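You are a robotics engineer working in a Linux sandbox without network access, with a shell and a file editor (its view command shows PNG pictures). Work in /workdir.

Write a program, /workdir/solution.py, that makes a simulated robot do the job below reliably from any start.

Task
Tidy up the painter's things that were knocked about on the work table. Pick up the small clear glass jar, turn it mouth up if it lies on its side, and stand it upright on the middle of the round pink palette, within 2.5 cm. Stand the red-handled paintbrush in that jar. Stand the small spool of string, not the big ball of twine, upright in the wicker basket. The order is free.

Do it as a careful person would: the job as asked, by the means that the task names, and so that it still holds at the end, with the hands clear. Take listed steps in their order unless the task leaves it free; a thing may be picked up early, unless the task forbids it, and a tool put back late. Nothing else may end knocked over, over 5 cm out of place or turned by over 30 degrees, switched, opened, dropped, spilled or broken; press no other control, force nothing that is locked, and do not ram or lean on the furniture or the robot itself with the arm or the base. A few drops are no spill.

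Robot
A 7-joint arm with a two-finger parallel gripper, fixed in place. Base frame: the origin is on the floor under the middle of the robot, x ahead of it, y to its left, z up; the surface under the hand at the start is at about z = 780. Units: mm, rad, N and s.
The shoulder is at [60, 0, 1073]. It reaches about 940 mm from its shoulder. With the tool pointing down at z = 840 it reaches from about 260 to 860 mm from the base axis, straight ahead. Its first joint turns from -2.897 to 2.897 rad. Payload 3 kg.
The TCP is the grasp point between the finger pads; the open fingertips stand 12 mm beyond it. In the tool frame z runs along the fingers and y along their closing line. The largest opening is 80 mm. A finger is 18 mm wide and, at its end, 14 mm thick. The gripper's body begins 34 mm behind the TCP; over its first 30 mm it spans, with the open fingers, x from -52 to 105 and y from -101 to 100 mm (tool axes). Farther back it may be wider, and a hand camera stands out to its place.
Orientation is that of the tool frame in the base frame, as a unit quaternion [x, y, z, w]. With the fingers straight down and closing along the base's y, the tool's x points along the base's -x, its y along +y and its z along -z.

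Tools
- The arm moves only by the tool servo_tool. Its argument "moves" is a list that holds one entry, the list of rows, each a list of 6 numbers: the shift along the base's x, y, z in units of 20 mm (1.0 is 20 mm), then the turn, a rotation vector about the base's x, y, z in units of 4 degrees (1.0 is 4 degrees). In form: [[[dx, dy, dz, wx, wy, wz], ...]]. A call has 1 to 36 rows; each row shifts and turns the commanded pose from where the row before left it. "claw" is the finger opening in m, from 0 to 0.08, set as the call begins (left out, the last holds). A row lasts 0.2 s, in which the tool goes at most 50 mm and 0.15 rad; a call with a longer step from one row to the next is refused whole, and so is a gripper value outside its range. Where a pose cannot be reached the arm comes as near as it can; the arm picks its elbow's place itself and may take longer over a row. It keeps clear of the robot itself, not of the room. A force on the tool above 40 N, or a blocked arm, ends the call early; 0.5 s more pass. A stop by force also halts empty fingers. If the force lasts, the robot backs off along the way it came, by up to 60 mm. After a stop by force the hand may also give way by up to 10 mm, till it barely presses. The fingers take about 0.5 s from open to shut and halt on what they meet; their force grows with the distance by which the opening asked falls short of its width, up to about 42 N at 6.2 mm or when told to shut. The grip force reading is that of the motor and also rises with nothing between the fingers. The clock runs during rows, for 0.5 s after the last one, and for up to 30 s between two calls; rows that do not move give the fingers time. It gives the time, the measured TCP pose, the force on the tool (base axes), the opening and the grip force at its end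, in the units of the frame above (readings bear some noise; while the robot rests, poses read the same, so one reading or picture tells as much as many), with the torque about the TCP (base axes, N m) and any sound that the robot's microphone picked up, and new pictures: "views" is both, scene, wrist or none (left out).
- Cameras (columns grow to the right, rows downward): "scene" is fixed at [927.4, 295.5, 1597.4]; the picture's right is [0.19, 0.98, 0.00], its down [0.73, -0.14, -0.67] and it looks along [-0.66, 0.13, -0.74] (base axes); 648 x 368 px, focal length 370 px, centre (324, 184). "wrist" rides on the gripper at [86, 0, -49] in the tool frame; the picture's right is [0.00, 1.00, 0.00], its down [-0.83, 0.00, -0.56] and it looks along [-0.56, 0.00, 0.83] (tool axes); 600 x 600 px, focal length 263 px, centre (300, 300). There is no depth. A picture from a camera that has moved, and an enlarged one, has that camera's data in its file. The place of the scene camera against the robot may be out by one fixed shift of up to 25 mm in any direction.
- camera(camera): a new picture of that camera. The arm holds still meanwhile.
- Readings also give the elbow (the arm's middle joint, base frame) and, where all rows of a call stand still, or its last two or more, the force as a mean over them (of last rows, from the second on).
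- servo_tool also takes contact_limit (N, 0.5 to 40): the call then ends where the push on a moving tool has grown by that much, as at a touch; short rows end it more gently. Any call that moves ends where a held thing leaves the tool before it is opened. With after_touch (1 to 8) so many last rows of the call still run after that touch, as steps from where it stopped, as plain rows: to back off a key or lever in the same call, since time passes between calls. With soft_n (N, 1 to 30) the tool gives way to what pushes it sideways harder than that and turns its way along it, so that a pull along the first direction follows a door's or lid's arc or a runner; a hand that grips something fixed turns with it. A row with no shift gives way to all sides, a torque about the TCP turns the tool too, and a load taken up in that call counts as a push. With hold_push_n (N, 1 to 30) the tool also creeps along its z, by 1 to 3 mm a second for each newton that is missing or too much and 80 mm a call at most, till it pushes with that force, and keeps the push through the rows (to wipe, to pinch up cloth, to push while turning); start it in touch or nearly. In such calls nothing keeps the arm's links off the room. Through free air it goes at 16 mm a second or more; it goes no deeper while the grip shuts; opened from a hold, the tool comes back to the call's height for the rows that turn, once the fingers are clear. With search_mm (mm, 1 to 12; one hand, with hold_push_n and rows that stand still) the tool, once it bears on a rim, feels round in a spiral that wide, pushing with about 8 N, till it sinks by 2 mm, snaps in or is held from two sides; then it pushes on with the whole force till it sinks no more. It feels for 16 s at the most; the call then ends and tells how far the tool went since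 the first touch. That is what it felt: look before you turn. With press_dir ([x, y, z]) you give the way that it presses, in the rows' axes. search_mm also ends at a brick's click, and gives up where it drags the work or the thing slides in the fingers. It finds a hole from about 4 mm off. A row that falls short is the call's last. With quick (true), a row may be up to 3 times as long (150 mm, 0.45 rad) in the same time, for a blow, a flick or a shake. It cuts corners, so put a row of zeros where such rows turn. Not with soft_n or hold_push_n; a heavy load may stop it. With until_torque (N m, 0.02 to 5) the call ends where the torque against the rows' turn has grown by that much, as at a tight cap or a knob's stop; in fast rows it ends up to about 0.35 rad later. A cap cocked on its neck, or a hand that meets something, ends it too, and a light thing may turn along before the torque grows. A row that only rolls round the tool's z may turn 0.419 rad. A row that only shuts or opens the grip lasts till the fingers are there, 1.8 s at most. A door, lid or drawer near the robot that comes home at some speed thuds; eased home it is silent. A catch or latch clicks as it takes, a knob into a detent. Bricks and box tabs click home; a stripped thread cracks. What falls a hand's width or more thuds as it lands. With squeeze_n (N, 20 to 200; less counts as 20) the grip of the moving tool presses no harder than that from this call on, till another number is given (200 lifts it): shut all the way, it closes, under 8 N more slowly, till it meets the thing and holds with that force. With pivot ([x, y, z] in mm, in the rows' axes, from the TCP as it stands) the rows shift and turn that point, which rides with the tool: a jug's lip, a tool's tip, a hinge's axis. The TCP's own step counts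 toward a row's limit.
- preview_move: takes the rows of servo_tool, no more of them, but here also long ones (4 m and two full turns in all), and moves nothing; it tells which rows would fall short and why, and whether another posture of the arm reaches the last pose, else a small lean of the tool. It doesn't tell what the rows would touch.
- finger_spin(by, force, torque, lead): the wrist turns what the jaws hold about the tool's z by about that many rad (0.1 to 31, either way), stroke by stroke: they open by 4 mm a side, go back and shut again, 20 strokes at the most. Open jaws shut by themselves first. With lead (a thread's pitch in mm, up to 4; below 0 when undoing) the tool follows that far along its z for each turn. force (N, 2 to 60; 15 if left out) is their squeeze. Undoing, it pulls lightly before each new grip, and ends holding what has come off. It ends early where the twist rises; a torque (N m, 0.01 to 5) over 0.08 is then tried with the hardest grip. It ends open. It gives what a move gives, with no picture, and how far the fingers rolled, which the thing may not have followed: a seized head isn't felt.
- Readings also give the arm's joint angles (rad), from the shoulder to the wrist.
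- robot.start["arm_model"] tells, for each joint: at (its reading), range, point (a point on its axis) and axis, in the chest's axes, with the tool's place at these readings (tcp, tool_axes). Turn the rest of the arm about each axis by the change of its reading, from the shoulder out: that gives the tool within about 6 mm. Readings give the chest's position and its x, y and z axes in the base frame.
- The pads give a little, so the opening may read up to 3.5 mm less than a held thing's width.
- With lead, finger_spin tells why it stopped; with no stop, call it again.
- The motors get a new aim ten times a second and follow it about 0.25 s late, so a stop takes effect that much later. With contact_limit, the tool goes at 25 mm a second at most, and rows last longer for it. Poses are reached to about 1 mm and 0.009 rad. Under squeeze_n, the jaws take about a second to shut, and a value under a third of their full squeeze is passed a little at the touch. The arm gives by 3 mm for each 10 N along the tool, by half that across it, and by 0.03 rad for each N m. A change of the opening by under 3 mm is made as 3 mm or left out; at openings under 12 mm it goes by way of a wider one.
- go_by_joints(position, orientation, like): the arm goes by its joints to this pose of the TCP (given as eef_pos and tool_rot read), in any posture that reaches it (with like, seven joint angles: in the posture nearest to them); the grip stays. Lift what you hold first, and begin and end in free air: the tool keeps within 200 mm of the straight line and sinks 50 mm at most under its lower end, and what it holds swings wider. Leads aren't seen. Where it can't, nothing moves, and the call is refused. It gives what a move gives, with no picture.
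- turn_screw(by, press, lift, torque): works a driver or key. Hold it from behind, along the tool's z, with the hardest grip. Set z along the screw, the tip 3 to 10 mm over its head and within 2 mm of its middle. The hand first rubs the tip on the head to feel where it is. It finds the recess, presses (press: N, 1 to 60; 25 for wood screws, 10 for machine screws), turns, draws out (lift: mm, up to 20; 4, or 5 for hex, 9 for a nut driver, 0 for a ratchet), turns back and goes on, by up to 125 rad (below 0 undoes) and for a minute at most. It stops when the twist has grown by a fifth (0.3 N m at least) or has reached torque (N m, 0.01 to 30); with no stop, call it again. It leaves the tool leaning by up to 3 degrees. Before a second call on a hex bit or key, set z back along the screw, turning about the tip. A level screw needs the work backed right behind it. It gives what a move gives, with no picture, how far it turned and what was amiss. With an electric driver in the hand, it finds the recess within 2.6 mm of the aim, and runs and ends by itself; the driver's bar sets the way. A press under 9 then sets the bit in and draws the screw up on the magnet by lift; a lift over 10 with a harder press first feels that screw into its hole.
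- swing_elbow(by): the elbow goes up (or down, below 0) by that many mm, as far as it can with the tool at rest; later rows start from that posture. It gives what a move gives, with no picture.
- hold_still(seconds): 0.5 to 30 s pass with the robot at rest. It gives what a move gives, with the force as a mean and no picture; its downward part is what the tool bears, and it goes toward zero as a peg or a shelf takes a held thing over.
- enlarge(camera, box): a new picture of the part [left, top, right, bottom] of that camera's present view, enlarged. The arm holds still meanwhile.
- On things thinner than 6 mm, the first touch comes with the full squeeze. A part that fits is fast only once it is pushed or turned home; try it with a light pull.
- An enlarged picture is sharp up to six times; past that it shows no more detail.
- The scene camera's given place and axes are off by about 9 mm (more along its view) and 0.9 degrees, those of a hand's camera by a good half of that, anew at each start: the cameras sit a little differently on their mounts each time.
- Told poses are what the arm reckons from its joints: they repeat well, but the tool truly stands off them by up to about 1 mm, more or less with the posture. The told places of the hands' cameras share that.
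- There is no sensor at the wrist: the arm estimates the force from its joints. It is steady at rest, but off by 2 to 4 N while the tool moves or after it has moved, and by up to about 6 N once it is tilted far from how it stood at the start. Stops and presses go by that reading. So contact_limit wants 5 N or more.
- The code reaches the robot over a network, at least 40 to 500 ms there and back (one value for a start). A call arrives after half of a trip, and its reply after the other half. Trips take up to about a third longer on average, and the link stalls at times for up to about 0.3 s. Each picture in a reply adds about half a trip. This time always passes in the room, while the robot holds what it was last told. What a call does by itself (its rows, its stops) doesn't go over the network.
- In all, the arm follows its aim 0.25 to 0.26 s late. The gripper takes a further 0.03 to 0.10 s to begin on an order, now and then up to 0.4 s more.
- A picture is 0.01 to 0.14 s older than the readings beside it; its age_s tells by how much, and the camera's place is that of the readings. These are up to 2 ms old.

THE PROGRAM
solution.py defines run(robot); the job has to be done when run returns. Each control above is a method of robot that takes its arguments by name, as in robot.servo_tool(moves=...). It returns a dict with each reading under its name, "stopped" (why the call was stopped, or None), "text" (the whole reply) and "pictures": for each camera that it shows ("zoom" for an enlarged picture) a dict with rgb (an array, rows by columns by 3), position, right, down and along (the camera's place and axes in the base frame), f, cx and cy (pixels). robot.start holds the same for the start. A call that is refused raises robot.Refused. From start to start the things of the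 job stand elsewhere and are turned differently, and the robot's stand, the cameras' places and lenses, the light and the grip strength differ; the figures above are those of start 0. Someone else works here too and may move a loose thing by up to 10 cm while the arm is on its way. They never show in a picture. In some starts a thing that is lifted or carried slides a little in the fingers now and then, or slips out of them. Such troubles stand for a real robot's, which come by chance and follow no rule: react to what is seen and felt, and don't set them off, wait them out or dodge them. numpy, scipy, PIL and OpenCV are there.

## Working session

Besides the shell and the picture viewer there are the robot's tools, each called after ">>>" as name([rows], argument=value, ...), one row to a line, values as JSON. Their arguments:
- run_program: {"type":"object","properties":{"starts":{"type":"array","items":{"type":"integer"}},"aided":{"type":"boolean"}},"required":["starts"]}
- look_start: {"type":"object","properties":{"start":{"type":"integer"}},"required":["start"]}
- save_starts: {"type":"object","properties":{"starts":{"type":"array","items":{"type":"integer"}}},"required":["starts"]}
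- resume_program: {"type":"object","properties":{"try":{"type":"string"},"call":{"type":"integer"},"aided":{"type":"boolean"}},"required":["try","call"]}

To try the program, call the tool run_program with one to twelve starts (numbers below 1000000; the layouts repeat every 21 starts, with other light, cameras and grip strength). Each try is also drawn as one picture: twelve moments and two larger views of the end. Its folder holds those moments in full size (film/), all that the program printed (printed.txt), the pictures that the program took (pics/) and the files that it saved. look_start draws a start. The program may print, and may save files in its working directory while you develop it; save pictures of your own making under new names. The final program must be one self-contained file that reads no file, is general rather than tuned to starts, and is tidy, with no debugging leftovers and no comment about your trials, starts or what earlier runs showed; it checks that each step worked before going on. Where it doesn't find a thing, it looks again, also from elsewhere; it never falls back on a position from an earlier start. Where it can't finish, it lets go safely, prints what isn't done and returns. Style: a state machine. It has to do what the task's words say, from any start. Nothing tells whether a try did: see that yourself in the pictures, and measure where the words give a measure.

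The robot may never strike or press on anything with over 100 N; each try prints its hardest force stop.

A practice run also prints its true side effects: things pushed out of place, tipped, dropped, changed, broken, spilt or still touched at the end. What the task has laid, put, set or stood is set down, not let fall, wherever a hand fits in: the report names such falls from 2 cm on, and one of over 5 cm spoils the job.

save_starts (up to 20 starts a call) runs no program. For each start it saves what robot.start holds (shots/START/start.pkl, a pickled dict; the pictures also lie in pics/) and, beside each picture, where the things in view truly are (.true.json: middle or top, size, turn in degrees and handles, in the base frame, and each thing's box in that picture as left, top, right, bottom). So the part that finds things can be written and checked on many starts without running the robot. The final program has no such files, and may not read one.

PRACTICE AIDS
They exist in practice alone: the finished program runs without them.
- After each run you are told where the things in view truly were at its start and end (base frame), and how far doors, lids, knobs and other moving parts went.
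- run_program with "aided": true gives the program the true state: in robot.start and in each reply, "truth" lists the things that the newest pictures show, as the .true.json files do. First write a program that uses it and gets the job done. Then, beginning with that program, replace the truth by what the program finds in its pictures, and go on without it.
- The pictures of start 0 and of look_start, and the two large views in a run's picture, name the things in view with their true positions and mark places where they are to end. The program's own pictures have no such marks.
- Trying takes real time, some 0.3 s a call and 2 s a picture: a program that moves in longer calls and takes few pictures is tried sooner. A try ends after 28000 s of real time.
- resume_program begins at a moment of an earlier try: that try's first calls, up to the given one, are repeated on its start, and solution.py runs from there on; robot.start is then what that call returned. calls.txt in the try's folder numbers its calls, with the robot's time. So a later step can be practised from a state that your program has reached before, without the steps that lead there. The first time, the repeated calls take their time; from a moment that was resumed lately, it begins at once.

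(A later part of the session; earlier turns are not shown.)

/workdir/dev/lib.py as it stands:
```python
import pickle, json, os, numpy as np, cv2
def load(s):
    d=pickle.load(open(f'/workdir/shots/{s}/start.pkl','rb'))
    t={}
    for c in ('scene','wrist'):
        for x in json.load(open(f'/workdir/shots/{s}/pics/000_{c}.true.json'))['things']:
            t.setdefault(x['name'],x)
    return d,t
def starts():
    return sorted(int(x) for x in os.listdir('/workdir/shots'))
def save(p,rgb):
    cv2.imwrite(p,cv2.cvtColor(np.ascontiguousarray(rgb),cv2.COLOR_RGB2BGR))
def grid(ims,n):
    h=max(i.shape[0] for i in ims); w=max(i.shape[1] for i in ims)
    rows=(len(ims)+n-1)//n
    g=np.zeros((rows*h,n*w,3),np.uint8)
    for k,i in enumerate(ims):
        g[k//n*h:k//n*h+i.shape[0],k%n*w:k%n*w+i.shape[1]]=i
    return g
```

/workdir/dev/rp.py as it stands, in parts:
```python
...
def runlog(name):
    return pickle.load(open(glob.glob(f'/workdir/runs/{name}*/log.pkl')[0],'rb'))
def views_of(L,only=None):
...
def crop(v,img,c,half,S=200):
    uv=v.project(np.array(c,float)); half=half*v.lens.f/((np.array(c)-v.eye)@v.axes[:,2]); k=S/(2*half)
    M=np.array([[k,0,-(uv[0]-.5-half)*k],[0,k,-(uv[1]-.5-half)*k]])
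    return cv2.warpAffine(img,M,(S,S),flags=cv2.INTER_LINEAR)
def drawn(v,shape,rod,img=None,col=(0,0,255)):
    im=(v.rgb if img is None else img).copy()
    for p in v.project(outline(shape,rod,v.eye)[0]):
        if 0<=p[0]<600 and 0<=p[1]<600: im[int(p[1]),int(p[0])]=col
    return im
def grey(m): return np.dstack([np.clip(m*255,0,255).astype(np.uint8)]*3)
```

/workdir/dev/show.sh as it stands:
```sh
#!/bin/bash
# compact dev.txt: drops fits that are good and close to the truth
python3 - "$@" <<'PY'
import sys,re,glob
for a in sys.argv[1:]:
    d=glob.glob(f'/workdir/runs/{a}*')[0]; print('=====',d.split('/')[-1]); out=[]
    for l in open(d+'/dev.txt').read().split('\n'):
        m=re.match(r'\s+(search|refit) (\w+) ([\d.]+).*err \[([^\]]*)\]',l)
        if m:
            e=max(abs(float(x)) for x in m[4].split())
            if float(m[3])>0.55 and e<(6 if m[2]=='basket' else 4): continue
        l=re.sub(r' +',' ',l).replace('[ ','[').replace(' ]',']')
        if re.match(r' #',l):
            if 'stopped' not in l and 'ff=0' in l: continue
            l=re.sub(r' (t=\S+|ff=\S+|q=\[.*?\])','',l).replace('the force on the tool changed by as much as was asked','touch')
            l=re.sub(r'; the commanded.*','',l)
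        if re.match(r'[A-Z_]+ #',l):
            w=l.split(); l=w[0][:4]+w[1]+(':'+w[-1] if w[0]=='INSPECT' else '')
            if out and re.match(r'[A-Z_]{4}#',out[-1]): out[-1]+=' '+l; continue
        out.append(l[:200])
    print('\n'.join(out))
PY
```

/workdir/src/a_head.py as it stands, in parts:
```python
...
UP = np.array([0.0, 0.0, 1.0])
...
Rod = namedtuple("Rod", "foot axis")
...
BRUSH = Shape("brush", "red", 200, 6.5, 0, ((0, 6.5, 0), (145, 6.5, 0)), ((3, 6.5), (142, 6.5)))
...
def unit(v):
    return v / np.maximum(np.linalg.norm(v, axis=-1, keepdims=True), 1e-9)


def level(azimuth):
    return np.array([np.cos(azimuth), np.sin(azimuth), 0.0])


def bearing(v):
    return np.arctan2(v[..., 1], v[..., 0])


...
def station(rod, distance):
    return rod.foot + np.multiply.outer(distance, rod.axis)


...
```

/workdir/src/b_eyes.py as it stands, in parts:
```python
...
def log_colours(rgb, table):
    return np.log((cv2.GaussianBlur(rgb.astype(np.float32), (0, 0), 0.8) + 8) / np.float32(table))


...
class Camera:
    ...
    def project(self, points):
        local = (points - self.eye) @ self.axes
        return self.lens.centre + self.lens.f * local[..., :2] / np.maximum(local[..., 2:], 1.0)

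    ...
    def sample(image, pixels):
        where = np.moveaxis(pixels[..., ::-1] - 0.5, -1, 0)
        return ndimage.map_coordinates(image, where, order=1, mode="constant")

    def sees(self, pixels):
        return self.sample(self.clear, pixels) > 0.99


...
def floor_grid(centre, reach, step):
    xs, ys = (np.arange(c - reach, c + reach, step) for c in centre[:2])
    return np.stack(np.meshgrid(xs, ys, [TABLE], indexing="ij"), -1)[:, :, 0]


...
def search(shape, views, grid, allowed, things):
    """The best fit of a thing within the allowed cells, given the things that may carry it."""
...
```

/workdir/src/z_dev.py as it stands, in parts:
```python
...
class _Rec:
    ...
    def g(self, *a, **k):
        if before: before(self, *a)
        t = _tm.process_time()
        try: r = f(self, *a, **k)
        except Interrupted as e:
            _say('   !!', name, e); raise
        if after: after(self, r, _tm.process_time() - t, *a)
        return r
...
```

```bash
cd /workdir; dev/show.sh 006_start11 006_start15 | head -150; dev/show.sh 006_start4 | sed -n 1,45p
```

```text
===== 006_start11
SURV#0
 search brush 0.97 seen 4.0 [241. 454. 787.] [-1. -0.08 0.] err [-4.83 -1.31 0.74] tilt0
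CHOO#8 INSP#8:spool PREP#16
 plan cost 4.2 of 24 home=True g=[74. 463. 841.][403. -17.] s=[676. 580. 847.][402. -17.] hold=[-17.8 0. 58.3]
APPR#17
 refit spool 0.01 seen 1.0 [57. 466. 818.] [0. 0. 1.] err [-63.23 -47.26 0.] tilt0
SURV#20
 search jar 0.55 seen 3.0 [528. 310. 822.] [0. 0. 1.] err [0.62 -2.85 -0.5] tilt0
 refit jar 0.55 seen 3.0 [528. 310. 822.] [0. 0. 1.] err [0.63 -2.86 -0.5] tilt0
 search brush 0.96 seen 4.0 [241. 454. 787.] [-1. -0.09 0.] err [-4.61 -1.31 0.75] tilt0
 refit brush 0.96 seen 4.0 [241. 454. 787.] [-1. -0.09 0.] err [-4.61 -1.31 0.75] tilt0
CHOO#28 INSP#28:spool PREP#36
 plan cost 4.3 of 24 home=True g=[119. 512. 841.][413. -17.] s=[675. 581. 847.][402. -17.] hold=[-17.8 0. 58.3]
APPR#37 GRAS#39
 #42 z=841.0 w=44.2 F=[0.8, -1.1, 0.4] 
CARR#43
 hold sc 0.95 [-16. 0. 58.9] -16.9 at [675. 580. 967.] err [0.73 -0.15 0.01] tilt0
 plan cost 2.6 of 6 home=True g=[120. 513. 841.][413. -17.] s=[674. 579. 847.][402. -17.] hold=[-16. 0. 58.9]
SET_#46
 hold sc 0.95 [-16.2 0.6 58.9] -17.0 at [674. 580. 969.] err [0.63 0.24 -0.05] tilt0
 #49 z=861.2 w=44.2 F=[0.9, -1.3, 0.2] 
 #50 z=846.8 w=44.2 F=[0.7, -1.2, 1.4] stopped in row 14: touch
RELE#51 SURV#53
 search brush 0.97 seen 4.0 [241. 454. 787.] [-1. -0.08 0.] err [-5.18 -1.17 0.69] tilt0
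 refit brush 0.97 seen 4.0 [241. 454. 787.] [-1. -0.08 0.] err [-5.18 -1.17 0.69] tilt0
CHOO#61 INSP#61:jar PREP#69
 plan cost 3.6 of 17 home=True g=[526. 311. 841.][154. 15.] s=[396. 475. 853.][160. 15.] hold=[15.9 0. 59.4]
APPR#70 GRAS#72
 #75 z=841.8 w=61.5 F=[0.6, 0.4, 2.8] 
CARR#76
 #77 z=930.1 w=0.0 F=[-0.3, -1.8, -0.2] stopped in row 4: the held thing left the tool
 !! carry stopped in row 4: the held thing left the tool; the commanded pose is now the measured one
RECO#77 SURV#79
 search brush 0.97 seen 4.0 [241. 454. 787.] [-1. -0.08 -0.] err [-5.09 -1.18 0.84] tilt0
 refit brush 0.97 seen 4.0 [241. 454. 787.] [-1. -0.08 -0.] err [-5.09 -1.18 0.84] tilt0
CHOO#87 INSP#87:jar PREP#95
 plan cost 3.7 of 19 home=True g=[515. 311. 841.][140. 15.] s=[396. 475. 853.][145. 15.] hold=[15.9 0. 59.4]
APPR#96
 refit jar 0.54 seen 1.0 [518. 311. 822.] [0. 0. 1.] err [3.45 -3.44 -0.5] tilt0
GRAS#98
 #101 z=841.7 w=62.8 F=[1.0, -0.6, 0.2] 
CARR#102
 hold sc 0.72 [21.5 -1.3 59.5] 17.8 at [396. 475. 886.] err [-0.1 -0.63 -1.11] tilt1
 plan cost 0.0 of 8 home=True g=[518. 311. 841.][140. 15.] s=[399. 474. 855.][145. 18.] hold=[21.5 -1.3 59.5]
SET_#105
 hold sc 0.69 [20.9 -1. 59.9] 15.6 at [399. 474. 887.] err [-0.1 -0.68 -2.14] tilt3
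 #108 z=869.8 w=62.8 F=[0.7, -0.7, -2.6] 
 #109 z=855.2 w=62.8 F=[0.1, -0.9, 0.8] stopped in row 12: touch
RELE#110 SURV#112
 search brush 0.97 seen 4.0 [241. 454. 787.] [-1. -0.09 0.] err [-4.62 -1.27 0.66] tilt0
 refit brush 0.97 seen 4.0 [241. 454. 787.] [-1. -0.08 -0.] err [-4.7 -1.22 0.92] tilt0
CHOO#120 INSP#120:brush
 refit brush 0.97 seen 2.0 [241. 454. 788.] [-1. -0.08 -0.01] err [-4.92 -1.4 1.86] tilt0
 search brush 0.96 seen 2.0 [241. 454. 788.] [-1. -0.08 0.01] err [-4.66 -1.38 1.9] tilt0
PREP#128
 plan cost 0.4 of 20 home=True g=[213. 451. 795.][365. -16.] s=[402. 472. 924.][339. 75.] hold=[121.7 -0. 40.9]
APPR#129 GRAS#131
 #134 z=796.1 w=12.5 F=[1.1, -1.2, 0.4] 
CARR#135
 hold sc 0.89 [120.3 0.6 43.5] 74.6 at [488. 349. 1030.] err [0.06 -1.38 3.11] tilt91
 refit jar 0.40 seen 1.0 [390. 483. 834.] [0. 0. 1.] err [-7.09 7.47 0.5] tilt0
 search jar 0.42 seen 0.6 [361. 502. 822.] [-0. -0. -1.] err [-35.97 25.68 -11.5] tilt0
 plan cost 0.1 of 7 home=True g=[216. 451. 795.][365. -16.] s=[371. 499. 989.][343. 75.] hold=[120.3 0.6 43.5]
CARR#138
 hold sc 0.88 [110.8 -0.6 39.3] 79.3 at [371. 499. 1093.] err [-4.13 0.34 12.54] tilt90
 refit jar 0.00 seen 0.0 [361. 502. 822.] [-0. -0. -1.] err [-35.97 25.68 -11.5] tilt0
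 search jar 0.00 seen 0.0
 !! carry the place to set it on is gone
RECO#140 CARR#141
 hold sc 0.88 [110.9 0.3 39.3] 79.6 at [371. 499. 1093.] err [-4.85 0.76 12.42] tilt90
 refit jar 0.00 seen 0.0 [361. 502. 822.] [-0. -0. -1.] err [-35.97 25.68 -11.5] tilt0
 search jar 0.00 seen 0.0
 !! carry the place to set it on is gone
RECO#143 CARR#144
 hold sc 0.87 [110.5 -0.3 38.2] 80.1 at [370. 500. 1094.] err [-4.84 0.53 12.84] tilt89
 refit jar 0.00 seen 0.0 [361. 502. 822.] [-0. -0. -1.] err [-35.97 25.68 -11.5] tilt0
 search jar 0.00 seen 0.0
 !! carry the place to set it on is gone
RECO#146 CARR#147
 hold sc 0.88 [111. 0.1 38.7] 79.7 at [371. 498. 1093.] err [-4.36 0.09 12.49] tilt90
 refit jar 0.00 seen 0.0 [361. 502. 822.] [-0. -0. -1.] err [-35.97 25.68 -11.5] tilt0
 search jar 0.00 seen 0.0
 !! carry the place to set it on is gone
RECO#149 CARR#150 PUT_#150
 #152 z=801.7 w=11.0 F=[0.6, -1.3, 0.9] stopped in row 20: touch
RELE#152 SURV#154
 refit jar 0.00 seen 4.0 [362. 502. 822.] [-0. -0. -1.] err [-35.41 25.86 -11.5] tilt0
 search brush 0.97 seen 4.0 [243. 450. 787.] [-1. -0.1 0.] err [-4.06 -1.22 0.67] tilt0
 refit brush 0.97 seen 4.0 [243. 450. 787.] [-1. -0.1 0.] err [-4.07 -1.24 0.57] tilt0
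CHOO#162 INSP#162:brush
 refit brush 0.96 seen 2.0 [242. 449. 787.] [-1. -0.1 0.] err [-4.94 -1.61 0.92] tilt0
 search brush 0.96 seen 2.0 [242. 449. 787.] [-1. -0.1 0.] err [-4.92 -1.61 0.93] tilt0
PREP#170
 plan cost 0.4 of 20 home=True g=[213. 447. 796.][366. -22.] s=[403. 474. 926.][354. 68.] hold=[116.8 0. 56.8]
APPR#171 GRAS#173
 #176 z=795.9 w=12.5 F=[0.5, -1.2, 0.3] 
CARR#177
 hold sc 0.88 [113.4 0.5 51.8] 71.5 at [510. 369. 1031.] err [-2.24 -0.65 7.27] tilt89
 refit jar 0.56 seen 1.0 [392. 478. 834.] [0. 0. 1.] err [-5.14 2.25 0.5] tilt0
 plan cost 0.4 of 7 home=True g=[217. 447. 796.][366. -22.] s=[407. 471. 920.][339. 72.] hold=[113.4 0.5 51.8]
SET_#180
 hold sc 0.90 [113.4 0.9 52.9] 71.3 at [407. 471. 1025.] err [-2.09 -0.78 6.67] tilt92
 refit jar 0.06 seen 0.0 [389. 486. 834.] [0. 0. 1.] err [-7.57 10.35 0.5] tilt0
 search jar 0.00 seen 0.0
 #183 z=933.9 w=12.2 F=[1.0, 1.6, -0.3] 
 #184 z=926.7 w=12.2 F=[0.9, 2.1, 0.8] stopped in row 8: touch
 #185 z=926.7 w=12.2 F=[1.0, 2.2, 0.8] stopped in row 3: touch
RELE#186 SURV#188
 search jar 0.52 seen 4.0 [396. 476. 834.] [0. 0. 1.] err [-1.37 0.4 0.5] tilt0
 refit jar 0.52 seen 4.0 [396. 476. 834.] [0. 0. 1.] err [-1.36 0.4 0.5] tilt0
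 search brush 0.47 seen 3.9 [420. 469. 884.] [0.45 -0.14 0.88] err [-2.76 -0.47 -2.78] tilt118
 refit brush 0.33 seen 3.9 [419. 466. 895.] [0.34 -0.16 0.93] err [-4.47 -2.65 8.21] tilt118
CHOO#196 FINI#196

===== 006_start15
SURV#0 CHOO#8 INSP#8:spool PREP#16
 plan cost 10.0 of 18 home=True g=[293. 404. 851.][374. -17.] s=[877. 225. 857.][374. -17.] hold=[-20.8 0. 67.9]
APPR#17 GRAS#19
 #22 z=851.4 w=0.0 F=[0.0, -0.3, -0.4] 
 !! grasp the fingers closed to 0.0 mm
RECO#22 SURV#24
 refit spool 0.01 seen 3.2 [303. 404. 818.] [0. 0. 1.] err [-21.62 -55. 0.] tilt0
CHOO#32 INSP#32:spool PREP#40
 plan cost 10.1 of 24 home=True g=[325. 459. 851.][359. -17.] s=[876. 224. 857.][374. -17.] hold=[-20.8 0. 67.9]
APPR#41 GRAS#43
 #46 z=851.9 w=44.1 F=[1.0, -0.4, 1.8] 
CARR#47
 hold sc 0.98 [-20.4 -0.6 69.9] -16.4 at [876. 225. 978.] err [0.66 0.28 -1.13] tilt1
 plan cost 5.6 of 6 home=True g=[325. 459. 851.][359. -17.] s=[876. 224. 859.][374. -16.] hold=[-20.4 -0.6 69.9]
SET_#50
 hold sc 0.97 [-20.6 -0.8 69.6] -16.5 at [877. 224. 980.] err [0.89 1.07 -0.74] tilt0
 #53 z=872.0 w=44.1 F=[-0.6, 0.2, -2.0] 
 #54 z=858.0 w=44.1 F=[-0.9, 1.9, -0.8] stopped in row 13: touch
RELE#55 SURV#57 CHOO#65 INSP#65:jar
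 search jar 0.67 seen 2.0 [483. 218. 810.] [-0.04 1. 0.] err [-0.87 4.99 -8.98] tilt75
PREP#73
 plan cost 3.9 of 24 home=True g=[483. 237. 833.][272. -34.] s=[468. 273. 860.][363. 38.] hold=[38.8 -0. 55.7]
APPR#74 GRAS#76
 #79 z=832.5 w=61.7 F=[0.1, -2.4, -0.6] 
CARR#80
 hold sc 0.71 [39.3 -0.9 56.5] 37.7 at [468. 273. 891.] err [1.74 0.68 0.16] tilt3
 refit palette 1.00 seen 0.7 [460. 273. 786.] [0. 0. 1.] err [-5.28 0.85 0.] tilt0
 plan cost 0.5 of 8 home=True g=[483. 236. 833.][272. -34.] s=[468. 273. 861.][378. 38.] hold=[39.3 -0.9 56.5]
SET_#83
 hold sc 0.72 [41.1 -0.4 54.9] 40.4 at [468. 273. 893.] err [1.79 0.8 -0.06] tilt3
 refit palette 1.00 seen 0.7 [460. 272. 786.] [0. 0. 1.] err [-4.74 -0.26 0.] tilt0
 #86 z=875.1 w=61.7 F=[-0.7, -0.8, -1.5] 
 #87 z=862.0 w=61.7 F=[0.4, -1.4, -1.6] stopped in row 12: touch
RELE#88 SURV#90 CHOO#98 INSP#98:brush PREP#106
===== 006_start4
SURV#0 CHOO#8 INSP#8:spool PREP#16
 plan cost 3.3 of 24 home=True g=[337. 304. 841.][302. -10.] s=[865. 56. 847.][318. -10.] hold=[-10.6 0. 60.1]
APPR#17 GRAS#19
 #22 z=840.7 w=45.3 F=[0.3, -2.2, -1.1] 
CARR#23
 hold sc 0.95 [-10.8 -0.1 61.3] -9.9 at [866. 56. 968.] err [0.09 0.49 -0.94] tilt1
 plan cost 1.8 of 8 home=True g=[337. 304. 841.][302. -10.] s=[865. 56. 848.][318. -10.] hold=[-10.8 -0.1 61.3]
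SET_#26
 hold sc 0.95 [-10.4 -0.7 60.5] -9.7 at [865. 56. 969.] err [0.07 1.61 -0.66] tilt1
 #29 z=863.5 w=45.3 F=[-2.2, -0.5, -1.1] 
 #30 z=846.6 w=45.3 F=[-1.6, -0.3, 0.7] stopped in row 14: touch
RELE#31 SURV#33 CHOO#41 INSP#41:jar PREP#49
 plan cost 3.0 of 24 home=True g=[481. 13. 819.][270. -41.] s=[517. 234. 861.][267. 45.] hold=[45.7 0. 51.7]
APPR#50 GRAS#52
 #55 z=819.5 w=61.4 F=[0.0, -0.9, 0.3] 
CARR#56
 hold sc 0.83 [46.5 -0.4 52.5] 46.6 at [516. 234. 893.] err [-0.39 -0.59 0.66] tilt3
 refit palette 1.00 seen 0.6 [517. 243. 786.] [0. 0. 1.] err [-0.36 4.15 0.] tilt0
 plan cost 0.0 of 8 home=True g=[480. 14. 819.][270. -41.] s=[516. 232. 862.][267. 47.] hold=[46.5 -0.4 52.5]
SET_#59
 hold sc 0.79 [46.5 -0.5 53.6] 47.7 at [516. 232. 894.] err [-0.09 0.15 -0.44] tilt1
 refit palette 1.00 seen 0.6 [516. 244. 786.] [0. 0. 1.] err [-0.59 4.52 0.] tilt0
 #62 z=876.5 w=61.4 F=[-2.8, -0.6, 0.3] 
 #63 z=862.5 w=61.4 F=[-2.8, -2.1, 0.4] stopped in row 12: touch
RELE#64 SURV#66 CHOO#74 INSP#74:brush PREP#82
 plan cost 0.5 of 19 home=True g=[451. 80. 796.][206. -22.] s=[514. 230. 926.][252. 68.] hold=[116.8 -0. 57.4]
APPR#83 GRAS#85
 #88 z=796.5 w=12.4 F=[-0.6, -2.1, 2.6] 
CARR#89
 hold sc 0.89 [112.7 -0.8 54.8] 70.0 at [432. 104. 1032.] err [0.25 2.61 7.66] tilt90
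 refit jar 0.21 seen 0.6 [519. 241. 834.] [0. 0. 1.] err [2.46 2.44 0.5] tilt0
 search jar 0.36 seen 1.0 [707. 320. 812.] [0.23 -0.97 -0.04] err [190.39 81.47 -22.42] tilt0
 !! carry the place to set it on is gone
RECO#91 CARR#92
 hold sc 0.89 [112.7 0.1 55.3] 69.8 at [432. 105. 1032.] err [0.19 1.6 7.28] tilt90
 refit jar 0.22 seen 0.7 [519. 241. 834.] [0. 0. 1.] err [1.61 1.62 0.5] tilt0
 search jar 0.37 seen 0.6 [565. 354. 822.] [0. 0. 1.] err [48.4 114.76 -11.5] tilt0
 !! carry the place to set it on is gone
RECO#94 CARR#95
 hold sc 0.89 [111.9 -0.7 54.3] 70.3 at [432. 105. 1032.] err [0.65 3.04 8.4] tilt90
 refit jar 0.22 seen 0.7 [520. 242. 834.] [0. 0. 1.] err [2.92 2.68 0.5] tilt0
 search jar 0.37 seen 0.6 [567. 354. 822.] [0. 0. 1.] err [49.83 114.64 -11.5] tilt0
 !! carry the place to set it on is gone
RECO#97 CARR#98
```

View /workdir/runs/006_start15/film.png

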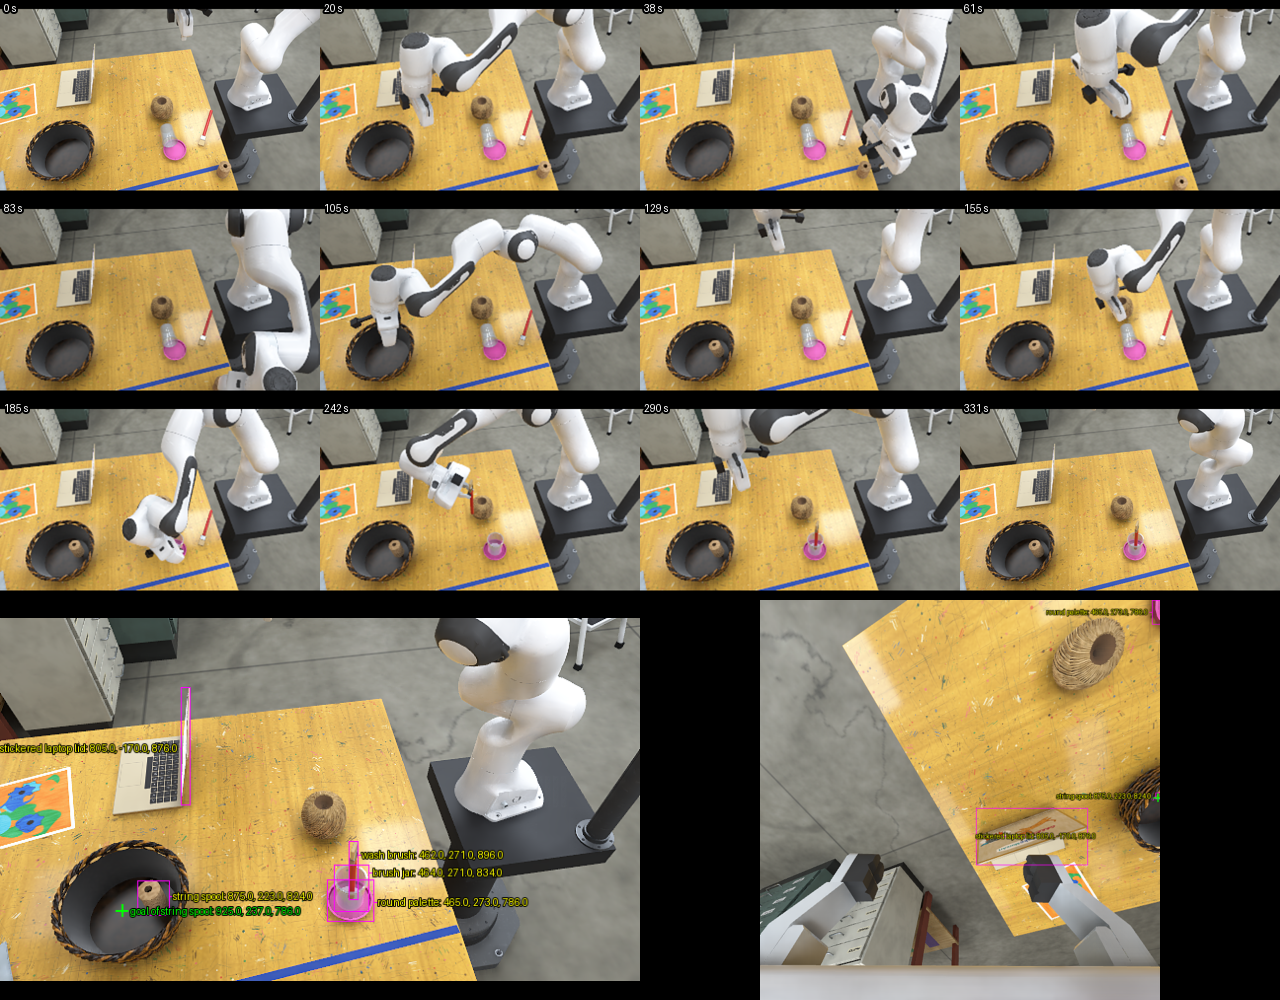

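```bash
cd /workdir; dev/show.sh 006_start15 | tail -32; cat > dev/t4.py <<'EOF'
exec(open('/workdir/dev/rp.py').read())
L=runlog('006_start11'); V=views_of(L,[131,137,179,182,186,190,192,194,196])
print(list(V))
a=[V[k].rgb[:,:] for k in (131,179,182,186)]
c=[405,474,880]
b=[crop(V[k],V[k].rgb,c,130,200) for k in (190,192,194,196)]+[crop(V[k],grey(V[k].maps['red']),c,130,200) for k in (190,192,194,196)]
L=runlog('006_start15'); ks=[k for k,x in enumerate(L) if x[0]=='camera'][-4:]; V=views_of(L,ks); c=[463,271,880]
b+=[crop(V[k],V[k].rgb,c,130,200) for k in ks]+[crop(V[k],grey(V[k].maps['red']),c,130,200) for k in ks]
save('/workdir/dev/t.png',np.vstack([grid([cv2.resize(i,(400,400),interpolation=cv2.INTER_AREA) for i in a],4),grid(b,8)]))
EOF
python3 dev/t4.py
```

```text
 hold sc 0.71 [39.3 -0.9 56.5] 37.7 at [468. 273. 891.] err [1.74 0.68 0.16] tilt3
 refit palette 1.00 seen 0.7 [460. 273. 786.] [0. 0. 1.] err [-5.28 0.85 0.] tilt0
 plan cost 0.5 of 8 home=True g=[483. 236. 833.][272. -34.] s=[468. 273. 861.][378. 38.] hold=[39.3 -0.9 56.5]
SET_#83
 hold sc 0.72 [41.1 -0.4 54.9] 40.4 at [468. 273. 893.] err [1.79 0.8 -0.06] tilt3
 refit palette 1.00 seen 0.7 [460. 272. 786.] [0. 0. 1.] err [-4.74 -0.26 0.] tilt0
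 #86 z=875.1 w=61.7 F=[-0.7, -0.8, -1.5] 
 #87 z=862.0 w=61.7 F=[0.4, -1.4, -1.6] stopped in row 12: touch
RELE#88 SURV#90 CHOO#98 INSP#98:brush PREP#106
 plan cost 1.3 of 21 home=True g=[315. 208. 796.][241. -21.] s=[471. 268. 925.][333. 68.] hold=[116.8 -0. 55.7]
APPR#107 GRAS#109
 #112 z=795.5 w=12.6 F=[0.7, 0.1, -0.1] 
CARR#113
 hold sc 0.86 [115.4 -0.3 52.7] 70.4 at [548. 140. 1030.] err [-1.16 1.26 5.39] tilt89
 refit jar 0.43 seen 1.0 [457. 278. 834.] [0. 0. 1.] err [-6.53 6.54 0.5] tilt0
 search jar 0.42 seen 1.0 [457. 278. 834.] [0. 0. 1.] err [-6.58 6.52 0.5] tilt0
 plan cost 0.0 of 5 home=True g=[315. 209. 796.][241. -21.] s=[474. 266. 922.][333. 70.] hold=[115.4 -0.3 52.7]
SET_#116
 hold sc 0.87 [114.1 0.3 52.] 70.8 at [474. 266. 1027.] err [-1.09 1.22 6.05] tilt91
 refit jar -0.06 seen 0.2 [427. 257. 834.] [0. 0. 1.] err [-37.44 -14.09 0.5] tilt0
 search jar 0.14 seen 0.8 [256. 314. 822.] [-0. -0. -1.] err [-207.83 43.1 -11.5] tilt0
 #119 z=936.3 w=12.6 F=[-0.8, -0.7, -1.9] 
 #120 z=927.2 w=12.6 F=[-1.6, 0.4, 0.2] stopped in row 9: touch
RELE#121 SURV#123
 search brush 0.33 seen 4.0 [461. 271. 896.] [0. -0. 1.] err [-1.06 0.38 -0.] tilt90
 refit brush 0.33 seen 4.0 [461. 271. 902.] [-0. -0. 1.] err [-1. 0.37 6.36] tilt90
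 search brush 0.33 seen 4.0 [461. 271. 896.] [0. 0. 1.] err [-1.06 0.38 -0.] tilt90
CHOO#139 SURV#139
 search brush 0.33 seen 4.0 [461. 272. 896.] [0. -0. 1.] err [-1.19 0.58 -0.] tilt90
 search brush 0.33 seen 4.0 [461. 272. 896.] [0. -0. 1.] err [-1.19 0.59 -0.] tilt90
CHOO#155 FINI#155

[0, 2, 4, 6, 8, 10, 12, 14, 16, 19, 22, 131, 137, 179, 182, 186, 190, 192, 194, 196]
```

View /workdir/dev/t.png

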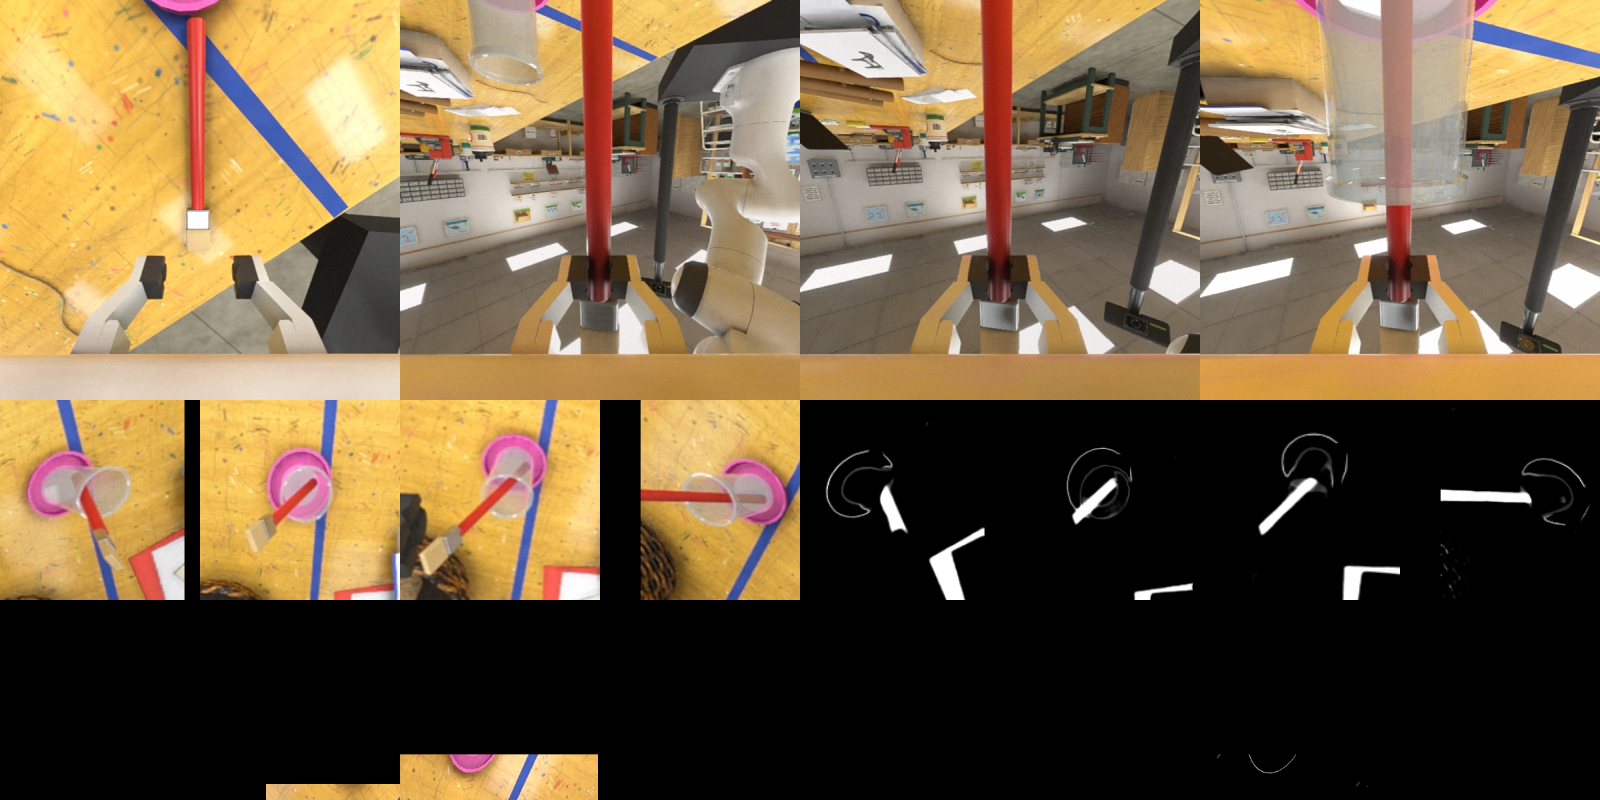

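```bash
cd /workdir; cat > dev/t4.py <<'EOF'
exec(open('/workdir/dev/rp.py').read())
ims=[]
for run,ks in (('006_start11',(131,137,179,182)),('006_start4',(85,91)),('006_start15',(109,115,118))):
  L=runlog(run); V=views_of(L,ks)
  for k in ks:
    v=V[k]; t=v.truth.get('wash brush'); c=np.array(t['centre'],float)
    if c[2]<800:
        r=search(BRUSH,[v],g:=floor_grid(c,200,4.),np.ones(g.shape[:2]),{}).rod; ax=level(bearing(r.axis)); c[2]=786.3
    else: ax=UP if t['tilt']==90 else None
    if ax is None:
        h=v.tool[:,2]*(1,1,0); h=unit(h); d=c-v.tcp; ax=unit(UP+h*np.tan(np.radians(t['tilt']-90))*(1 if 0 else -1))
    rod=Rod(c-100*ax,ax)
    side=unit(np.cross(ax,v.eye-c)); ws=[]
    for s in (5,20,40,60,80,100,115,130,140):
        o=np.arange(-12,12,.1); px=v.project(station(rod,s)+o[:,None]*side); prof=v.sample(log_colours(v.rgb,v.table)[...,1].copy(),px); red=v.sample(v.maps['red'],px)
        ws.append(round(float(red.sum()*.05),1) if v.sees(px).all() else None)
    o=np.arange(-15,175,.2); px=v.project(station(rod,o)+6.3*unit(np.cross(side,ax))); red=v.sample(v.maps['red'],px)>.5
    print(run,k,t['tilt'],t['size'],ws,o[red][[0,-1]].round(1), 'tcp-axis',(np.cross(v.tcp-c,ax)).round(1))
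    if len(ims)<6 : ims.append(drawn(v,BRUSH,rod,col=(0,255,255))[:,200:400])
save('/workdir/dev/t.png',grid(ims,6))
EOF
python3 dev/t4.py; dev/show.sh 006_start4 | grep -n -B6 -m2 "no way"
```

```text
006_start11 131 0 [200.0, 26.0, 12.0] [6.7, 6.6, 6.8, 6.6, 6.6, 6.6, 6.7, 6.6, 6.5] [ -0.2 150. ] tcp-axis [  7.5 -90.9  -1.2]
006_start11 137 91 [200.0, 26.0, 12.0] [None, 6.6, 6.8, 6.6, 6.6, 5.4, 5.9, None, None] [ 13. 148.] tcp-axis [-4.2 -9.3  0. ]
006_start11 179 89 [200.0, 26.0, 12.0] [6.6, 6.5, 6.7, 7.2, 6.7, 6.6, 5.2, None, None] [  7.4 148.8] tcp-axis [ -1.5 -10.   -0. ]
006_start11 182 92 [200.0, 26.0, 12.0] [6.4, 6.4, 6.6, 6.9, 6.5, 6.5, 5.4, None, None] [  6.8 148. ] tcp-axis [ -4.4 -10.1   0. ]
006_start4 85 0 [200.0, 26.0, 12.0] [6.3, 6.6, 6.6, 6.6, 6.6, 6.7, 6.5, 6.7, 6.7] [  0.8 148.6] tcp-axis [-39.5  79.3  -0.5]
006_start4 91 90 [200.0, 26.0, 12.0] [None, 6.4, 6.5, 6.5, 6.6, 6.3, 5.1, None, None] [ 14.8 147.8] tcp-axis [-8.9  3.6  0. ]
006_start15 109 0 [200.0, 26.0, 12.0] [6.5, 6.6, 6.6, 6.6, 6.6, 6.6, 6.7, 6.6, 6.7] [  1.6 149.8] tcp-axis [-78.4  43.4  -1.1]
006_start15 115 89 [200.0, 26.0, 12.0] [None, 6.4, 6.5, 6.8, 6.6, 6.5, 5.3, None, None] [ 17.4 148.4] tcp-axis [-3.9 -8.   0. ]
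006_start15 118 91 [200.0, 26.0, 12.0] [None, 6.4, 6.6, 6.9, 6.7, 6.3, 5.4, None, None] [ 16.4 148.6] tcp-axis [-3.7 -8.6 -0. ]
122- #214 z=795.8 w=12.4 F=[-1.5, -1.7, 3.1] 
123-CARR#215
124- hold sc 0.88 [113.8 -0.9 35.6] 78.6 at [461. 147. 1029.] err [0.43 1.83 9.71] tilt89
125- refit jar 0.29 seen 0.4 [524. 249. 834.] [0. 0. 1.] err [6.95 9.91 0.5] tilt0
126- search jar 0.46 seen 0.4 [584. 321. 822.] [-0. -0. -1.] err [66.91 82.18 -11.5] tilt0
127- no plan of 0
128: !! carry no way to set it down
129-RECO#217 CARR#218
130- hold sc 0.87 [113.6 -0.5 35.9] 78.4 at [434. 106. 1044.] err [-0.34 2.18 10.12] tilt90
131- refit jar 0.27 seen 0.7 [583. 321. 822.] [-0. -0. -1.] err [66.37 82.38 -11.5] tilt0
132- search jar 0.42 seen 0.6 [570. 354. 822.] [0. 0. 1.] err [52.73 115.24 -11.5] tilt0
133- no plan of 0
134: !! carry no way to set it down
```

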